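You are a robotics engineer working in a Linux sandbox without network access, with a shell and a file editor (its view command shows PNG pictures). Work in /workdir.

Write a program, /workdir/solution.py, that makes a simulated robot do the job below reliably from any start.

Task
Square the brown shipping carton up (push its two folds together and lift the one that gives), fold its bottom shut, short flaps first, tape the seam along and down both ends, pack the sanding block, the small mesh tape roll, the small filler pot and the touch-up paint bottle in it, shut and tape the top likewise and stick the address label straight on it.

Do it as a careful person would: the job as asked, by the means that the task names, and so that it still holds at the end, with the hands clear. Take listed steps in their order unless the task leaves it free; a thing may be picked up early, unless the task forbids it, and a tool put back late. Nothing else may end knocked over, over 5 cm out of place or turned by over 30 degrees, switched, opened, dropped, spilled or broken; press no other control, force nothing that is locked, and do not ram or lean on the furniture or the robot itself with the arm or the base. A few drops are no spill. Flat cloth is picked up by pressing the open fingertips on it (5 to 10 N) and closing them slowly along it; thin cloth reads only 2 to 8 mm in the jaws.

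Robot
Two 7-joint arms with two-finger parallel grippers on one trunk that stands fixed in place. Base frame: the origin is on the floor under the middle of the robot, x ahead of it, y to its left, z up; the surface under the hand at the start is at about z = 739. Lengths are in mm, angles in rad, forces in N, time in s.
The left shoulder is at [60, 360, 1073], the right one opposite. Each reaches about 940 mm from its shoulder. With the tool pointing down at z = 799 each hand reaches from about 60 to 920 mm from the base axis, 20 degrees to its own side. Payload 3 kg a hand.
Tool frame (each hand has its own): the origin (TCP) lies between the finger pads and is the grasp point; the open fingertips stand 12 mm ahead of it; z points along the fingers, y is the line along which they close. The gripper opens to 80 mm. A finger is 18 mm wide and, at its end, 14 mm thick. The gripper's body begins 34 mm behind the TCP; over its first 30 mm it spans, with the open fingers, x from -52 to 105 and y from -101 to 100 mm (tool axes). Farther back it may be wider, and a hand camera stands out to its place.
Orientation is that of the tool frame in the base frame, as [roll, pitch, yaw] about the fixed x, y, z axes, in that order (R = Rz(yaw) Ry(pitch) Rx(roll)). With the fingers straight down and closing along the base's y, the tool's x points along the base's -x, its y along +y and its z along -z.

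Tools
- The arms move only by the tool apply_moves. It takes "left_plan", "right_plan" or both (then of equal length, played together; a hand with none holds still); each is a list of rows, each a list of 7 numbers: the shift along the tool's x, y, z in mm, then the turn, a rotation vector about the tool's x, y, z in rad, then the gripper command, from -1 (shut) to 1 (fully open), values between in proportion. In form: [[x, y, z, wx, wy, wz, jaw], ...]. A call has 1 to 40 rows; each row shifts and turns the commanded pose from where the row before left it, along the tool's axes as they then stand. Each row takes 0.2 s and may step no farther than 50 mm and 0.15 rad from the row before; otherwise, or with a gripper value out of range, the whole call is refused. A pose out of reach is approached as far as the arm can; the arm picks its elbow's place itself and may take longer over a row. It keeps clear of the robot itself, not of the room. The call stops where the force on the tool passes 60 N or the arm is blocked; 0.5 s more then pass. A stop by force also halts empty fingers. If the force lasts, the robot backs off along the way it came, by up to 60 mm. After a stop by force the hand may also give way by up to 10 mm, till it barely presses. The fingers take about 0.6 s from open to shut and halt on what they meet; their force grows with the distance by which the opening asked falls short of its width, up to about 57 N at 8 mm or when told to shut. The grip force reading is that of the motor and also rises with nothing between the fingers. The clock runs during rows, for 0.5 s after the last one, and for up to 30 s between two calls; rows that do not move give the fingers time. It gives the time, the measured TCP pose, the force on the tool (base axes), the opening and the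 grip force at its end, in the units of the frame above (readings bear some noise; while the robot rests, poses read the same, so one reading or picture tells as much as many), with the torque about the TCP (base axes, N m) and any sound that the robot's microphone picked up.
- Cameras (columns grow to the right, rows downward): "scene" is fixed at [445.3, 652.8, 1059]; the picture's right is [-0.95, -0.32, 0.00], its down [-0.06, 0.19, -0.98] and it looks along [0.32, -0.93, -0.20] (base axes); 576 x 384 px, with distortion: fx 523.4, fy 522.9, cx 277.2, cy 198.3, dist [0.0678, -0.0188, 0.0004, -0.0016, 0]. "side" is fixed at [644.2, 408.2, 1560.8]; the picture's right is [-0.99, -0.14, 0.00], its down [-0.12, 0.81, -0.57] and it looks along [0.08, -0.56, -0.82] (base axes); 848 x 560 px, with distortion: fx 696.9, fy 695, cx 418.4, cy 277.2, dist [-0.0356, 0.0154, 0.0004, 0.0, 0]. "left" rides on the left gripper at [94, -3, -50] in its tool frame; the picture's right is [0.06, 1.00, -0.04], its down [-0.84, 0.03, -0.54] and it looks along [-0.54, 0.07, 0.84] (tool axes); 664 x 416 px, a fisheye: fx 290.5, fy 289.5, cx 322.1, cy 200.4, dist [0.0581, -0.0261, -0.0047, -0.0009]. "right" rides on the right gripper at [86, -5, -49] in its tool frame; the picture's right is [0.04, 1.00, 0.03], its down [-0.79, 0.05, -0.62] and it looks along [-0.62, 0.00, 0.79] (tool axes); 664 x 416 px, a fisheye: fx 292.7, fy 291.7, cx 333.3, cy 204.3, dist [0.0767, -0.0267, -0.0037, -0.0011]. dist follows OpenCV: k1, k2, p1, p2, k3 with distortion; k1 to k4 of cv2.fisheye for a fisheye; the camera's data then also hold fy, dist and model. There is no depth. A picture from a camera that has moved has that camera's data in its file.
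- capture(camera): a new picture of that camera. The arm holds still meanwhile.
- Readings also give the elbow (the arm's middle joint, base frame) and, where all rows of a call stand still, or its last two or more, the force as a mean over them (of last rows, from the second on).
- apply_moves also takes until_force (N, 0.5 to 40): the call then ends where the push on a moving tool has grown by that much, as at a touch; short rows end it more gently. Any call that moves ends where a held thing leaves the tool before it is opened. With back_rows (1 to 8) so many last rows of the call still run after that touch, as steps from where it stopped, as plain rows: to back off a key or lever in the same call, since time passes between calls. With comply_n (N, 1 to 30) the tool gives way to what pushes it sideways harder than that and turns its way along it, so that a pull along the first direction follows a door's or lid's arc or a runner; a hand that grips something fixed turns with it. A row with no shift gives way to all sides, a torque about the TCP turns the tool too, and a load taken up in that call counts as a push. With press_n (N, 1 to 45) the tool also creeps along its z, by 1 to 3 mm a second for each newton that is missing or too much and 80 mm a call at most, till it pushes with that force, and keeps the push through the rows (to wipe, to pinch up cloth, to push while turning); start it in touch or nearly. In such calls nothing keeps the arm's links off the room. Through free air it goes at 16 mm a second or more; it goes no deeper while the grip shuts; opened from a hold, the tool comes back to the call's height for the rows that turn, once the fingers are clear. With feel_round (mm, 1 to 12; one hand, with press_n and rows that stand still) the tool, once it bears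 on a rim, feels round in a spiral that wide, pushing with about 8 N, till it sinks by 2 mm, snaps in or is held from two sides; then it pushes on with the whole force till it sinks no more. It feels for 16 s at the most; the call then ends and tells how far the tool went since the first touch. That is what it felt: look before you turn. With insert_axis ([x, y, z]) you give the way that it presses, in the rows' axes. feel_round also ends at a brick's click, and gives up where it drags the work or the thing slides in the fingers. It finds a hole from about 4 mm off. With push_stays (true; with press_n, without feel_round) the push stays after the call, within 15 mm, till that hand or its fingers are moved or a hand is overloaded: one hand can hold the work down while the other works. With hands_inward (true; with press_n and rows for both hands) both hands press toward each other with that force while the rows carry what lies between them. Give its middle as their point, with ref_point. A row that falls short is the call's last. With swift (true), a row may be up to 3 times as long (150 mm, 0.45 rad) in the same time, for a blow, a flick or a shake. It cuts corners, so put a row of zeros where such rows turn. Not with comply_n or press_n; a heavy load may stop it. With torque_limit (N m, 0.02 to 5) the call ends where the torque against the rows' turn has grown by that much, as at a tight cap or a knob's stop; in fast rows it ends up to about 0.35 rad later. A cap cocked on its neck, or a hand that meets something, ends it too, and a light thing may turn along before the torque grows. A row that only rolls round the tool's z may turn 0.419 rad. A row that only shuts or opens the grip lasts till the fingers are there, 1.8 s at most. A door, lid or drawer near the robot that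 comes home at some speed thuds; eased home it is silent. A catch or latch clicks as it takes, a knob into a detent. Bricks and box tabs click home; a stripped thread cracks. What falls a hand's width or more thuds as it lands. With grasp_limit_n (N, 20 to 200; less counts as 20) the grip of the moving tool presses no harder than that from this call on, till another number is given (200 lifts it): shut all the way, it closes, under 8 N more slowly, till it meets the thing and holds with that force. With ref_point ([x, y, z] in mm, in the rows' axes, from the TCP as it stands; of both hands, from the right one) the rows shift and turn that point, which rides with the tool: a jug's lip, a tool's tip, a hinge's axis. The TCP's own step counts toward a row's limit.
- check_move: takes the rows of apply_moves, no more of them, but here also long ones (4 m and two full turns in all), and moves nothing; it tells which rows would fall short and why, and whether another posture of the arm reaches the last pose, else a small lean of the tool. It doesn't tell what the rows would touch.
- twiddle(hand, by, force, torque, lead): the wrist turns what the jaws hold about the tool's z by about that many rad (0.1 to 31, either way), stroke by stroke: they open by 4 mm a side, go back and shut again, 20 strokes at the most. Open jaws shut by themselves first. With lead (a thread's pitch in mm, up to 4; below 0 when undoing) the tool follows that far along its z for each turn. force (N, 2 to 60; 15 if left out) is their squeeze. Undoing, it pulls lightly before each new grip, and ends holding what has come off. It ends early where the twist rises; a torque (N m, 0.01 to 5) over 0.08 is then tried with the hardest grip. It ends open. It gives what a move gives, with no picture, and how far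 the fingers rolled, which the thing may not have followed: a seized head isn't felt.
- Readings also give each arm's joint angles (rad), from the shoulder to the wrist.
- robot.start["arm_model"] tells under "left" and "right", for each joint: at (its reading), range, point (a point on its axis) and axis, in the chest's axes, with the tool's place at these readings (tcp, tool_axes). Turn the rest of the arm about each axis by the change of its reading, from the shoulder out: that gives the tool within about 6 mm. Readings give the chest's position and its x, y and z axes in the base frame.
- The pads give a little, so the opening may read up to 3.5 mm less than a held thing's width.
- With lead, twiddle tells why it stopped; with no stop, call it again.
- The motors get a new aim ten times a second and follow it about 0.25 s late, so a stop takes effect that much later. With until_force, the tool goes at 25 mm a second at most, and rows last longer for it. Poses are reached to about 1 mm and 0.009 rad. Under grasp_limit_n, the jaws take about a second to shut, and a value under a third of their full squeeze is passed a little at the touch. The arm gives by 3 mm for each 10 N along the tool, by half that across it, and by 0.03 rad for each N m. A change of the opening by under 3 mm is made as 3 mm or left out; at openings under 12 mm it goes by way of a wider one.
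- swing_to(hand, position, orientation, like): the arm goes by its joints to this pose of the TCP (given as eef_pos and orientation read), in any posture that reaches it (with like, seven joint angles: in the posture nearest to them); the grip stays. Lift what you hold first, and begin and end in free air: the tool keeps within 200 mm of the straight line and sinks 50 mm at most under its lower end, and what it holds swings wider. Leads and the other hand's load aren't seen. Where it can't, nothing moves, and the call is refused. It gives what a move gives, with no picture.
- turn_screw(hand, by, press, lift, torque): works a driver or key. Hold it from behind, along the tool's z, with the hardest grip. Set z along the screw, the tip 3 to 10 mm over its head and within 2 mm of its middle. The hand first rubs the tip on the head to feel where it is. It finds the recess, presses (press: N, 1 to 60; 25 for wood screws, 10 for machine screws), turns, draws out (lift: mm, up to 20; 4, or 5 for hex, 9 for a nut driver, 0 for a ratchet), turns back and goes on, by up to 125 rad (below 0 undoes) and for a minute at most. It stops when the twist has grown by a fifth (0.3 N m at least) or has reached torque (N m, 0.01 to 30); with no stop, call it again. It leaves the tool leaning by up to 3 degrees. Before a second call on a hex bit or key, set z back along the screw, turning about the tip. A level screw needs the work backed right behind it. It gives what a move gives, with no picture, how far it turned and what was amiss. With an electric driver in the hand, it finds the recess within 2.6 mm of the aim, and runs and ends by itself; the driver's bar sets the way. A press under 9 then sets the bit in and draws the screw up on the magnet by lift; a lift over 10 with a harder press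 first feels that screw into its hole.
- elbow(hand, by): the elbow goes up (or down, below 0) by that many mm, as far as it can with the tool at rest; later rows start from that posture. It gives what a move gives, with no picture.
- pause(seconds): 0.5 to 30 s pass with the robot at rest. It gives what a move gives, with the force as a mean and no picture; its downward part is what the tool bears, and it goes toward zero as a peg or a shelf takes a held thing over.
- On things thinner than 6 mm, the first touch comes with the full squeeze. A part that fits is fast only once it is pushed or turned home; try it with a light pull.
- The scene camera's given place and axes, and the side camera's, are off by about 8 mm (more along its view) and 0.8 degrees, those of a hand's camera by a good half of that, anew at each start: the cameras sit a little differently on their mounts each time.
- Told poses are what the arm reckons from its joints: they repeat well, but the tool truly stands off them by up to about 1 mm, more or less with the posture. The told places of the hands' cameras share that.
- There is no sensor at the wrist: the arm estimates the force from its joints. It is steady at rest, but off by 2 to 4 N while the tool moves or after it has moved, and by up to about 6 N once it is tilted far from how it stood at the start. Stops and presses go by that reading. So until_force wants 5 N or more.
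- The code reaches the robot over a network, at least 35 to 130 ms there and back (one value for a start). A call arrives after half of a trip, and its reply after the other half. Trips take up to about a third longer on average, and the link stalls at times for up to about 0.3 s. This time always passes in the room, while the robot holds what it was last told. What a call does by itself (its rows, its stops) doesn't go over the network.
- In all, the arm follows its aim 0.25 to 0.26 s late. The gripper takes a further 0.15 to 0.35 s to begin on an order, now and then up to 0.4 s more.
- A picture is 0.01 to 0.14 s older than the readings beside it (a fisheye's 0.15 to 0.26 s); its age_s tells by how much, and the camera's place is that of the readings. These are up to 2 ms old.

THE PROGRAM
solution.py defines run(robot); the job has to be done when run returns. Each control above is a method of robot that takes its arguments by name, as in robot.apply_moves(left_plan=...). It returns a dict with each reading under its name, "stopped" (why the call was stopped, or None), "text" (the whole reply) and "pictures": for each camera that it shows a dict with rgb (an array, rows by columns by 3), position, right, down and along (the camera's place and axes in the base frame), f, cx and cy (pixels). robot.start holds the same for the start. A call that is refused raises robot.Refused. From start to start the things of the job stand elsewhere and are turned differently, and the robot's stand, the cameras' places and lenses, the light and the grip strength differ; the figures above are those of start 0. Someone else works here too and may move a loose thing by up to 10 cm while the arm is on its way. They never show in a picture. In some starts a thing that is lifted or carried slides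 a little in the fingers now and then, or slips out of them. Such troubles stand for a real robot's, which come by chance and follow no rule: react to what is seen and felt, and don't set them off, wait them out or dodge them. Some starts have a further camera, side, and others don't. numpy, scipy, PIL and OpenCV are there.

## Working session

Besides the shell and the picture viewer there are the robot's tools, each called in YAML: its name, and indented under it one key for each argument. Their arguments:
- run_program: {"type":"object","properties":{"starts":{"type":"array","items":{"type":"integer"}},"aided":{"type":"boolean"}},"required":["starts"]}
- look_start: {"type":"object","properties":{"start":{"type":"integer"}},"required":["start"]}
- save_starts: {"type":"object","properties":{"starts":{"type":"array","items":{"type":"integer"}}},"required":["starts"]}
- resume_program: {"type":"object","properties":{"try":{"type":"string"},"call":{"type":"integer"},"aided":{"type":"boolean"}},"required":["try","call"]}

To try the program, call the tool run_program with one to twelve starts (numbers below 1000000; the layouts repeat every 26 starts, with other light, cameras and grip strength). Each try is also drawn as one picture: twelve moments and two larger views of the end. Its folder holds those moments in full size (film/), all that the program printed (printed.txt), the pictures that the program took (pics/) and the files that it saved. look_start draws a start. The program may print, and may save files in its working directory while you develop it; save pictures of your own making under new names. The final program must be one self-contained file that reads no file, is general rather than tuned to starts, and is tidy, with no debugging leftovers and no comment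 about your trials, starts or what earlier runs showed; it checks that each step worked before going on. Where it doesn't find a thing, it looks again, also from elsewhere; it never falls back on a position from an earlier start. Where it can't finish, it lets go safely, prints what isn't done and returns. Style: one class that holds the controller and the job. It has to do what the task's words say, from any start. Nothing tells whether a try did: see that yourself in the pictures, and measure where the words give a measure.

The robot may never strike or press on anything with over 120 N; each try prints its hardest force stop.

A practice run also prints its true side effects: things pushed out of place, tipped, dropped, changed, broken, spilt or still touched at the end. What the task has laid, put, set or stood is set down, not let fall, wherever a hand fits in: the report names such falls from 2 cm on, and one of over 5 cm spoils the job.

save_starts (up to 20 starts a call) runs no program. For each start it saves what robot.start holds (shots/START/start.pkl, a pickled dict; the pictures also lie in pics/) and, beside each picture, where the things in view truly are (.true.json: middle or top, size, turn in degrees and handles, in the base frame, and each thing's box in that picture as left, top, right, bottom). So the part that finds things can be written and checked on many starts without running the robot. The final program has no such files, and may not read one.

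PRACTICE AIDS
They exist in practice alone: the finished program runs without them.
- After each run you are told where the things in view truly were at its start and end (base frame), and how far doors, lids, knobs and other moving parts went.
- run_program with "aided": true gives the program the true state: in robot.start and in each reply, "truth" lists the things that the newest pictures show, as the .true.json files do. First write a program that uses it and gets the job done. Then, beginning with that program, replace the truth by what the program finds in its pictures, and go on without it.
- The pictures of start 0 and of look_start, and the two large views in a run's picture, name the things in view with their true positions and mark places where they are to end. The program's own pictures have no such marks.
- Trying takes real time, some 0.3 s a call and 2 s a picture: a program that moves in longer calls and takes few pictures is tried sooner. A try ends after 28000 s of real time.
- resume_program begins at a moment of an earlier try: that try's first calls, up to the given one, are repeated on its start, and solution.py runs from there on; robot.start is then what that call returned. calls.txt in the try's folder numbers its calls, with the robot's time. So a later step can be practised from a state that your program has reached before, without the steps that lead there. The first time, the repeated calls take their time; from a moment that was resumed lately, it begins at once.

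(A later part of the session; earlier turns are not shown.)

```bash
cd /workdir && ls runs | tail -15
```

```text
093_start121
093_start128
094_start128
095_start263
095_start267
095_start268
095_start269
095_start272
095_start273
095_start276
095_start279
095_start280
095_start281
095_start282
095_start285
```

```bash
cd /workdir && sed -n 1,420p dev/job.py
```

```text
"""Squares a flat carton up, shuts and tapes its bottom, packs it, shuts and tapes its top, and labels it.

Things are found by fitting their edges to the pictures of the two hand cameras. Most moves are laid out in the
carton's frame: u to the robot's right, v away from it along the seam, heights over the bench. Units are mm, degrees and N.
"""
import itertools
import re
from contextlib import suppress
from functools import partial
from types import SimpleNamespace as Thing

import cv2
import numpy as np
from scipy.ndimage import gaussian_filter, gaussian_filter1d
from scipy.optimize import least_squares
from scipy.signal import fftconvolve
from scipy.spatial.transform import Rotation

UP = np.array([0., 0., 1.])
HANDS = ('left', 'right')
FLAPS = ('left', 'far', 'right', 'near')
WORK_YAW = -10
# Heights of the upper flaps' hinges: while the carton stands on its open top flaps, and once it stands on its bottom.
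UPSIDE_DOWN, UPRIGHT = 186, 103
# The label's height on its feeder, and the tray's rough half sides.
FEEDER, TRAY = 75, np.array([95, 147])
# The tape gun's roller in the frame of the hand that holds it.
ROLLER = np.array([-175, -33.5, 0])
# Rough width, length and height of the goods.
SIZES = {'roll': (57, 57, 48), 'bottle': (48, 48, 62), 'pot': (56, 56, 52), 'block': (52, 90, 26)}
# Colours: log red over green, log blue over green, and their spreads.
TINTS = {'roll': (.07, -.6, .12, .22), 'bottle': (-.42, .5, .3, .25), 'pot': (1, -.02, .3, .22), 'block': (.51, -.19, .14, .16),
         'tape gun': (.85, -.1, .35, .22), 'label': (0, 0, .12, .15), 'white': (.02, -.06, .12, .18), 'any': (0, 0, 99, 99)}
# Where the cameras are moved on a first, second, ... attempt.
ELSEWHERE = np.array([(0, 0, 0), (-40, 50, 25), (20, -45, 10), (-70, -20, 50), (10, 70, 40), (-20, -30, 30)])


def check(condition, complaint):
    if not condition:
        raise RuntimeError(complaint)


# ---- geometry

def unit(v):
    v = np.asarray(v, float)
    return v / np.linalg.norm(v)


def sin(deg):
    return np.sin(np.radians(deg))


def cos(deg):
    return np.cos(np.radians(deg))


def rot(axis, deg):
    return Rotation.from_rotvec(unit(axis) * np.radians(deg)).as_matrix()


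def pose(point, R, tip=(0, 0, 0)):
    """The pose with axes R that brings its own point `tip` to `point`."""
    T = np.eye(4)
    T[:3, :3] = R
    T[:3, 3] = point - R @ np.asarray(tip, float)
    return T


def axes(z, x):
    z = unit(z)
    x = unit(np.asarray(x) - z * np.dot(x, z))
    return np.column_stack([x, np.cross(z, x), z])


def between(A, B, s):
    w = Rotation.from_matrix(A[:3, :3].T @ B[:3, :3]).as_rotvec()
    return pose(A[:3, 3] * (1 - s) + B[:3, 3] * s, A[:3, :3] @ Rotation.from_rotvec(w * s).as_matrix())


def shifted(T, by):
    return pose(T[:3, 3] + by, T[:3, :3])


def apart(A, B):
    return np.linalg.norm(A[:3, 3] - B[:3, 3]), Rotation.from_matrix(A[:3, :3].T @ B[:3, :3]).magnitude()


def outside(offsets, yaw, half):
    """How far these offsets from a rectangle's middle lie outside of it, seen from above; below zero within it."""
    d = abs(offsets @ rot(UP, yaw))[..., :2] - half
    return np.linalg.norm(np.maximum(d, 0), axis=-1) + np.minimum(d.max(axis=-1), 0)


# ---- pictures

def pixels(view, points):
    """Where these points show in a fisheye picture; far outside of it if they don't."""
    p = (np.asarray(points, float) - view.eye) @ view.R
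    r = np.hypot(p[..., 0], p[..., 1]) + 1e-9
    t = np.arctan2(r, p[..., 2])
    spread = np.where(t < 1.03, t * np.polyval(view.lens, t * t), 9)
    return (p[..., :2] * (spread / r)[..., None] * view.f + view.c).astype(np.float32)


def rays(view, places):
    """The directions, in the camera's axes, of these places in its picture."""
    a = (np.asarray(places, float) - view.c) / view.f
    spread = np.linalg.norm(a, axis=-1, keepdims=True) + 1e-9
    t = np.linspace(0, 1.2, 200)
    t = np.interp(spread, t * np.polyval(view.lens, t * t), t)
    return np.concatenate([a / spread * np.sin(t), np.cos(t)], -1)


def sample(image, places):
    return cv2.remap(image, places.astype(np.float32), None, cv2.INTER_LINEAR)


def outline(points):
    """A line through these points, as short strokes."""
    return np.stack([points[:-1], points[1:]], 1)


def box(middle, sides, eye, count=6):
    """The edges of a box with these three half sides; those hidden from the eye are NaN."""
    seen, edges = np.linalg.solve(np.transpose(sides), eye - middle), []
    for i, s, t in itertools.product(range(3), (-1, 1), (-1, 1)):
        centre = middle + s * sides[i - 1] + t * sides[i - 2] + (0 if max(s * seen[i - 1], t * seen[i - 2]) > 1 else np.nan)
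        edges.append(outline(np.linspace(centre - sides[i], centre + sides[i], count + 1)))
    return np.concatenate(edges)


def ring(middle, a, b, first=0, last=360, count=20):
    angles = np.linspace(first, last, count + 1)[:, None]
    return outline(middle + cos(angles) * a + sin(angles) * b)


def drum(middle, half, radius, eye):
    """The silhouette of a cylinder whose axis reaches `half` to either side of its middle."""
    half = half * np.sign((eye - middle) @ half)
    side = radius * unit(np.cross(half, eye - middle))
    front = np.cross(side, unit(half))
    limit = np.degrees(np.arccos(min(radius ** 2 / ((eye - middle) @ front), 1)))
    flanks = [outline(middle + cos(limit) * front + s * sin(limit) * side + np.linspace(-half, half, 6)) for s in (-1, 1)]
    return np.concatenate([ring(middle + half, front, side, limit, 360 - limit, 12), ring(middle - half, front, side, -limit, limit, 8), *flanks])


def likeness(tone, tint):
    """From 0 to 1, how near these colours are to a thing's: log red and blue over green, and their spreads."""
    return np.exp(-.5 * (((tone[..., 1:] / 2 - tint[:2]) / tint[2:]) ** 2).sum(-1))


def shows_paper(view, point):
    """Whether something white lies at this point."""
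    patch = np.stack(np.meshgrid(range(-28, 29, 4), range(-28, 29, 4), [0]), -1)[:, :, 0]
    blue = sample(view.tone, pixels(view, point + patch)) @ [1, -1 / 6, 1 / 3]
    return np.percentile(blue, 80) > np.median(view.tone[view.clear > 0, 0]) + .25


def edge_profiles(view, strokes, reach):
    """How clear an edge the view shows along each stroke, moved sideways by -reach to reach pixels."""
    way = strokes[:, 1] - strokes[:, 0]
    normal = way[:, ::-1] * [1, -1] / np.linalg.norm(way, axis=1, keepdims=True)
    places = np.linspace(strokes[:, 0], strokes[:, 1], 8, axis=1)[:, :, None] + np.arange(-reach, reach + 1)[:, None] * normal[:, None, None]
    tone, clear = (sample(image, places.reshape(len(way), -1, 2)).reshape(*places.shape[:3], -1) for image in (view.tone, view.clear))
    step = np.linalg.norm(np.gradient(tone.mean(1), axis=1), axis=2)
    around = gaussian_filter1d(step, 5, axis=1)
    return (step - around) / (around + .012) * clear.min((1, 3)), normal


def fit(views, model, guess, spread):
    """The numbers, within their spread of the guess, for which the model's edges show best; and how clearly they do."""
    best, spread, random = np.array(guess, float), np.array(spread, float), np.random.default_rng(0)
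    for share in (1, .3, .1, .03):
        trials = random.uniform(-share, share, (int(3000 + 27000 * share), len(best))).astype(np.float32)
        trials[0] = 0
        scores, count = -(((best - guess) / spread + trials) ** 2).sum(1), 0
        for view in views:
            strokes = np.array([pixels(view, model(best + d, view.eye)) for d in [0 * spread, *np.diag(spread / 100)]])
            usable = np.isfinite(strokes).all((0, 2, 3)) & (np.linalg.norm(strokes[0, :, 0] - strokes[0, :, 1], axis=1) > 2.5)
            usable &= sample(view.clear, np.nan_to_num(strokes[0])).all(1)
            if usable.any():
                strokes = strokes[:, usable]
                moves = 100 * (strokes[1:] - strokes[0]).mean(2)
                reach = int(min(share * np.linalg.norm(moves, axis=2).sum(0).max(), 250)) + 12
                profiles, normal = edge_profiles(view, strokes[0], reach)
                for profile, move in zip(gaussian_filter1d(profiles, reach / 40, axis=1), (moves * normal).sum(2).T):
                    scores += np.interp(trials @ move, np.arange(-reach, reach + 1), profile)
                count += usable.sum()
        best += trials[scores.argmax()] * spread
    return best, scores.max() / (count + 8)


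def best_fit(views, model, guesses, spread, enough=np.inf):
    """The clearest fit from these guesses, or the first one that is clear enough."""
    best = None, -np.inf
    for guess in guesses:
        if best[1] < enough:
            best = max(best, fit(views, model, guess, spread), key=lambda found: found[1])
    return best


def sweep(views, height, model, yaws, patches, step=3):
    """Searches the whole bench, at this height, for the model's outline from above; patches gives tints, and between which radii they lie."""
    xs, ys = np.arange(420, 1050, step), np.arange(-860, 640, step)
    plane = np.stack(np.meshgrid(xs, ys, [height]), -1)[:, :, 0]
    edges, alike, weights = 0, 0, .5
    for view in views:
        places = pixels(view, plane)
        tone = sample(view.tone, places)
        weight = cv2.erode(sample(view.clear, places), None) * np.minimum(350 / np.linalg.norm(plane - view.eye, axis=2), 1) ** 3
        down, along = np.gradient(tone, axis=(0, 1))
        slope = ((along + 1j * down) ** 2).sum(2)
        edges, weights = edges + weight * slope / (abs(slope) + .002), weights + weight
        alike = alike + weight * [likeness(tone, TINTS[tint]) for tint in patches]
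    radius = step * np.hypot(*np.mgrid[-15:16, -15:16])
    rings = [(radius >= inner) & (radius <= outer) for inner, outer in patches.values()]
    alike = np.prod([cv2.filter2D(share, -1, mask / mask.sum()) for share, mask in zip(alike / weights, rings)], axis=0).clip(0) ** (1 / len(rings))
    best, edges = (-1, None), gaussian_filter(edges / weights, .8)
    for yaw in yaws:
        strokes = model((0, 0, yaw), np.array([1, 1, 1e6])) @ [1, 1j, 0] / step
        strokes = strokes[abs(strokes[:, 1] - strokes[:, 0]) > .5]
        way, dots = strokes[:, 1] - strokes[:, 0], np.linspace(*strokes.T, 30).round()
        rows, columns = int(abs(dots.imag).max()), int(abs(dots.real).max())
        stencil = np.zeros((2 * rows + 1, 2 * columns + 1), complex)
        np.add.at(stencil, (rows - dots.imag.astype(int), columns - dots.real.astype(int)), -way.conj() ** 2 / abs(way))
        score = fftconvolve(edges, stencil / abs(stencil).sum(), 'same').real * alike
        row, column = np.unravel_index(score.argmax(), score.shape)
        best = max(best, (score.max(), [xs[column], ys[row], yaw]))
    return best[::-1]


class Packer:
    def __init__(self, robot):
        self.robot = robot
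        self.now = robot.start
        self.heard = []
        self.jaw = {h: 80. for h in HANDS}
        self.aim = {h: self.at(h) for h in HANDS}
        self.unsure = {h: False for h in HANDS}
        self.arms = robot.start['arm_model']
        self.shoulder = {h: np.add(robot.start['chest position'], self.arms[h]['point'][0]) for h in HANDS}
        self.mount = {h: np.zeros(6) for h in HANDS}
        self.attempt = 0
        self.table = 739.
        self.rim = UPSIDE_DOWN
        self.packed = {}
        self.roller = None

    def steps(self):
        return [('squaring the carton up', self.erect),
                ('standing it on its top', self.stand),
                ('folding its bottom', self.fold),
                ('taping its bottom', partial(self.insist, self.seal)),
                ('turning it over', self.turn_over),
                ('packing the goods', self.pack),
                ('folding its top', self.fold),
                ('taping its top', partial(self.insist, self.seal)),
                ('sticking the label on', partial(self.insist, self.label))]

    def work(self):
        steps = self.steps()
        for done, (_, step) in enumerate(steps):
            try:
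                step()
            except Exception as trouble:
                print(f'Stopped: {trouble}. Not done:', ', '.join(name for name, _ in steps[done:]))
                return self.let_go()
        print('The carton is packed, taped and labelled.')

    def insist(self, step, *args):
        """Does a step that begins by looking; if it fails, lets go and starts it over, looking from elsewhere."""
        for self.attempt in range(len(ELSEWHERE)):
            try:
                return step(*args)
            except RuntimeError as trouble:
                if self.attempt == len(ELSEWHERE) - 1:
                    raise
                print(f'Trying again: {trouble}.')
                self.let_go()

    def let_go(self):
        """Gets both hands up and clear of the work; a held tape gun is laid back first, and a held good set down."""
        if self.gap('right') < 12:
            self.roller = None
        for hand in HANDS[::-1]:
            try:
                T = self.aim[hand]
                if hand == 'right' and self.roller is not None:
                    T = shifted(T, max(self.table + self.rim + 40 - T[2] @ [*self.roller, 1], 0) * UP)
                    with suppress(RuntimeError):
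                        self.go(right=[T, shifted(T, 120 * self.u)], speed=100)
                    self.return_gun()
                else:
                    if hand == 'left' and self.jaw[hand] == 0 and self.gap(hand) > 15:
                        self.go(left=shifted(T, (self.table + 14 - T[2, 3]) * UP), until_force=7)
                    self.go(jaw={hand: min(self.gap(hand) + 15, 80)}, wait=3)
                    T = shifted(T, max(self.table + 300 - T[2, 3], 0) * UP)
                    outward = max(100 - T[1, 3], 0) if hand == 'left' else min(-340 - T[1, 3], 0)
                    self.go(**{hand: [T, shifted(T, [0, outward, 0])]}, speed=100)
            except (RuntimeError, self.robot.Refused) as trouble:
                print(f'While letting go: {trouble}.')

    # ---- moving

    def call(self, name, **args):
        reply = getattr(self.robot, name)(**args)
        if 'left_eef_pos' in reply:
            self.now = reply
        self.heard += re.findall(r'\b(?:rip|snap)\b', reply['text'])
        return reply

    def at(self, hand):
        return pose(np.array(self.now[hand + '_eef_pos']), Rotation.from_euler('xyz', self.now[hand + '_orientation']).as_matrix())

    def force(self, hand):
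        return np.array(self.now[hand + '_contact_force'])

    def gap(self, hand):
        return self.now[hand + '_finger_gap']

    def give(self, hand):
        """How far the hand is pushed off its aim."""
        return (self.at(hand) - self.aim[hand])[:3, 3]

    def stretch(self, T, hand='left'):
        """The distance from shoulder to wrist that this pose takes of the arm, which has 719 mm."""
        x, y, z = (T[:3, 3] - self.shoulder[hand]) @ T[:3, :3]
        return np.hypot(np.hypot(x, y) - 88, z - 210)

    def go(self, left=None, right=None, jaw=None, speed=240., turn=.74, wait=0, **options):
        """Moves the hands through their poses in step, with the jaws' openings in mm; tells if a touch that was asked for ended it."""
        ways = {h: p if isinstance(p, list) else [p] for h, p in zip(HANDS, (left, right)) if p is not None}
        for h in jaw or {}:
            self.jaw[h] = jaw[h]
            ways.setdefault(h, [self.aim[h]])
        track = [{h: self.aim[h] for h in ways}]
        for i in range(max(map(len, ways.values()))):
            legs = {h: (track[-1][h], way[min(i, len(way) - 1)]) for h, way in ways.items()}
            far, angle = np.max([apart(*leg) for leg in legs.values()], axis=0)
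            n = max(1, int(np.ceil(max(far / speed, angle / turn) * 5 - 1e-6)))
            track += [{h: between(*leg, (k + 1) / n) for h, leg in legs.items()} for k in range(n)]
        goal, track = track[-1], track[1:] + track[-1:] * wait
        for _ in range(5):
            while track:
                track = self.follow(track, options)
                if self.now['stopped']:
                    check('until_force' in options, self.now['stopped'])
                    return True
            far, angle = np.max([apart(self.aim[h], T) for h, T in goal.items()], axis=0)
            if far > 8 or angle > .06:
                track = [goal]
        check(far < 40, 'a pose is out of reach')
        return False

    def follow(self, track, options):
        """Goes along the track as far as one call can, up to the first row that falls short; gives the rest of the track."""
        ways, plans = {h: [self.aim[h]] for h in track[0]}, {h + '_plan': [] for h in track[0]}
        for poses, (h, way) in itertools.product(track[:40], ways.items()):
            far, angle = apart(way[-1], poses[h])
            way.append(between(way[-1], poses[h], 1 / max(1, far / 49, angle / .149)))
            step = np.linalg.inv(way[-2]) @ way[-1]
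            plans[h + '_plan'].append(np.r_[step[:3, 3], Rotation.from_matrix(step[:3, :3]).as_rotvec(), self.jaw[h] / 40 - 1].tolist())
        count = min([len(way) - 1, *map(int, re.findall(r'fall short: row (\d+)', self.call('check_move', **plans)['text']))])
        reply = self.call('apply_moves', **{name: rows[:count] for name, rows in plans.items()}, **options)
        for h, way in ways.items():
            load = np.linalg.norm(self.force(h))
            cut_short = bool(reply['stopped']) or h + ' hand out of reach' in reply['text'] or apart(self.at(h), way[count])[0] > 5 + load
            self.aim[h] = self.at(h) if cut_short or self.unsure[h] and load < 4 else way[count]
            self.unsure[h] = cut_short or self.unsure[h] and (load >= 4 or apart(way[0], way[count])[0] < 15)
        return track[count:]

    def unwind(self, hand, T):
        """Brings an arm that has wound itself up to this pose, and there back into its plain posture, if it can."""
        angles = self.now[hand + '_joint angles']
        if abs(angles[2]) > .45 or abs(angles[4]) > 1:
            self.go(**{hand: T})
            x, y, _ = T[:3, 3] - self.shoulder[hand]
            like = [float(np.arctan2(y, x) * np.sign(self.arms[hand]['axis'][0][2])), .2, 0, 2, 0, 1, 0]
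            with suppress(self.robot.Refused):
                self.call('swing_to', hand=hand, position=T[:3, 3].tolist(), orientation=Rotation.from_matrix(T[:3, :3]).as_euler('xyz').tolist(), like=like)

    def both(self, way, **options):
        """Moves both hands; way(side) gives the left one's poses for -1, the right one's for 1."""
        return self.go(way(-1), way(1), **options)

    def touch(self, hand, T):
        """Feels its way down to about this pose, backs off, and tells how far above the pose it met something."""
        check(self.go(**{hand: shifted(T, -12 * UP)}, speed=12, until_force=6), f'the {hand} hand felt no bench')
        level = self.at(hand)[2, 3] - T[2, 3]
        self.go(**{hand: shifted(T, (level + 20) * UP)})
        return level

    def bear(self, hand, push):
        """Lowers a hand that rests on the carton till it presses with about this force."""
        for _ in range(4):
            missing = push - self.force(hand)[2]
            if missing > 3:
                self.go(**{hand: shifted(self.aim[hand], -missing / 3.5 * UP)}, speed=20)
        check(self.force(hand)[2] > push / 2, f"the {hand} hand doesn't feel the carton")

    # ---- seeing

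    def set_camera(self, view):
        picture, error = view.picture, self.mount[view.hand]
        R = np.column_stack([picture[k] for k in ('right', 'down', 'along')])
        view.eye, view.R = picture['position'] + R @ error[:3], R @ Rotation.from_rotvec(error[3:] / 600).as_matrix()

    def view(self, hand, picture):
        """A picture made ready for measuring; `clear` is where neither the fingers nor the lens's rim are in the way."""
        view = Thing(hand=hand, picture=picture, f=np.array([picture['f'], picture['fy']]), c=np.array([picture['cx'], picture['cy']]), lens=[*picture['dist'][::-1], 1])
        self.set_camera(view)
        red, green, blue = cv2.split(np.log(cv2.GaussianBlur(picture['rgb'].astype(np.float32), None, .7) + 8))
        view.tone = cv2.merge([(red + green + blue) / 3, 2 * (red - green), 2 * (blue - green)])
        clear = (rays(view, np.stack(np.indices(red.shape)[::-1], -1))[..., 2] > .55).astype(np.uint8)
        for s in (-1, 1):
            finger = np.array([(x, s * (self.gap(hand) / 2 + y), z, 1) for x in (-11, 11) for y, z in ((0, 13), (15, 13), (24, -12), (27, -22), (0, -22), (0, -30))])
            corners = pixels(view, finger @ self.at(hand)[:3].T).astype(np.int32)
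            cv2.fillConvexPoly(clear, cv2.convexHull(corners[abs(corners).max(1) < 900]), 0)
        view.clear = cv2.erode(clear, np.ones((7, 7)), borderValue=0)
```

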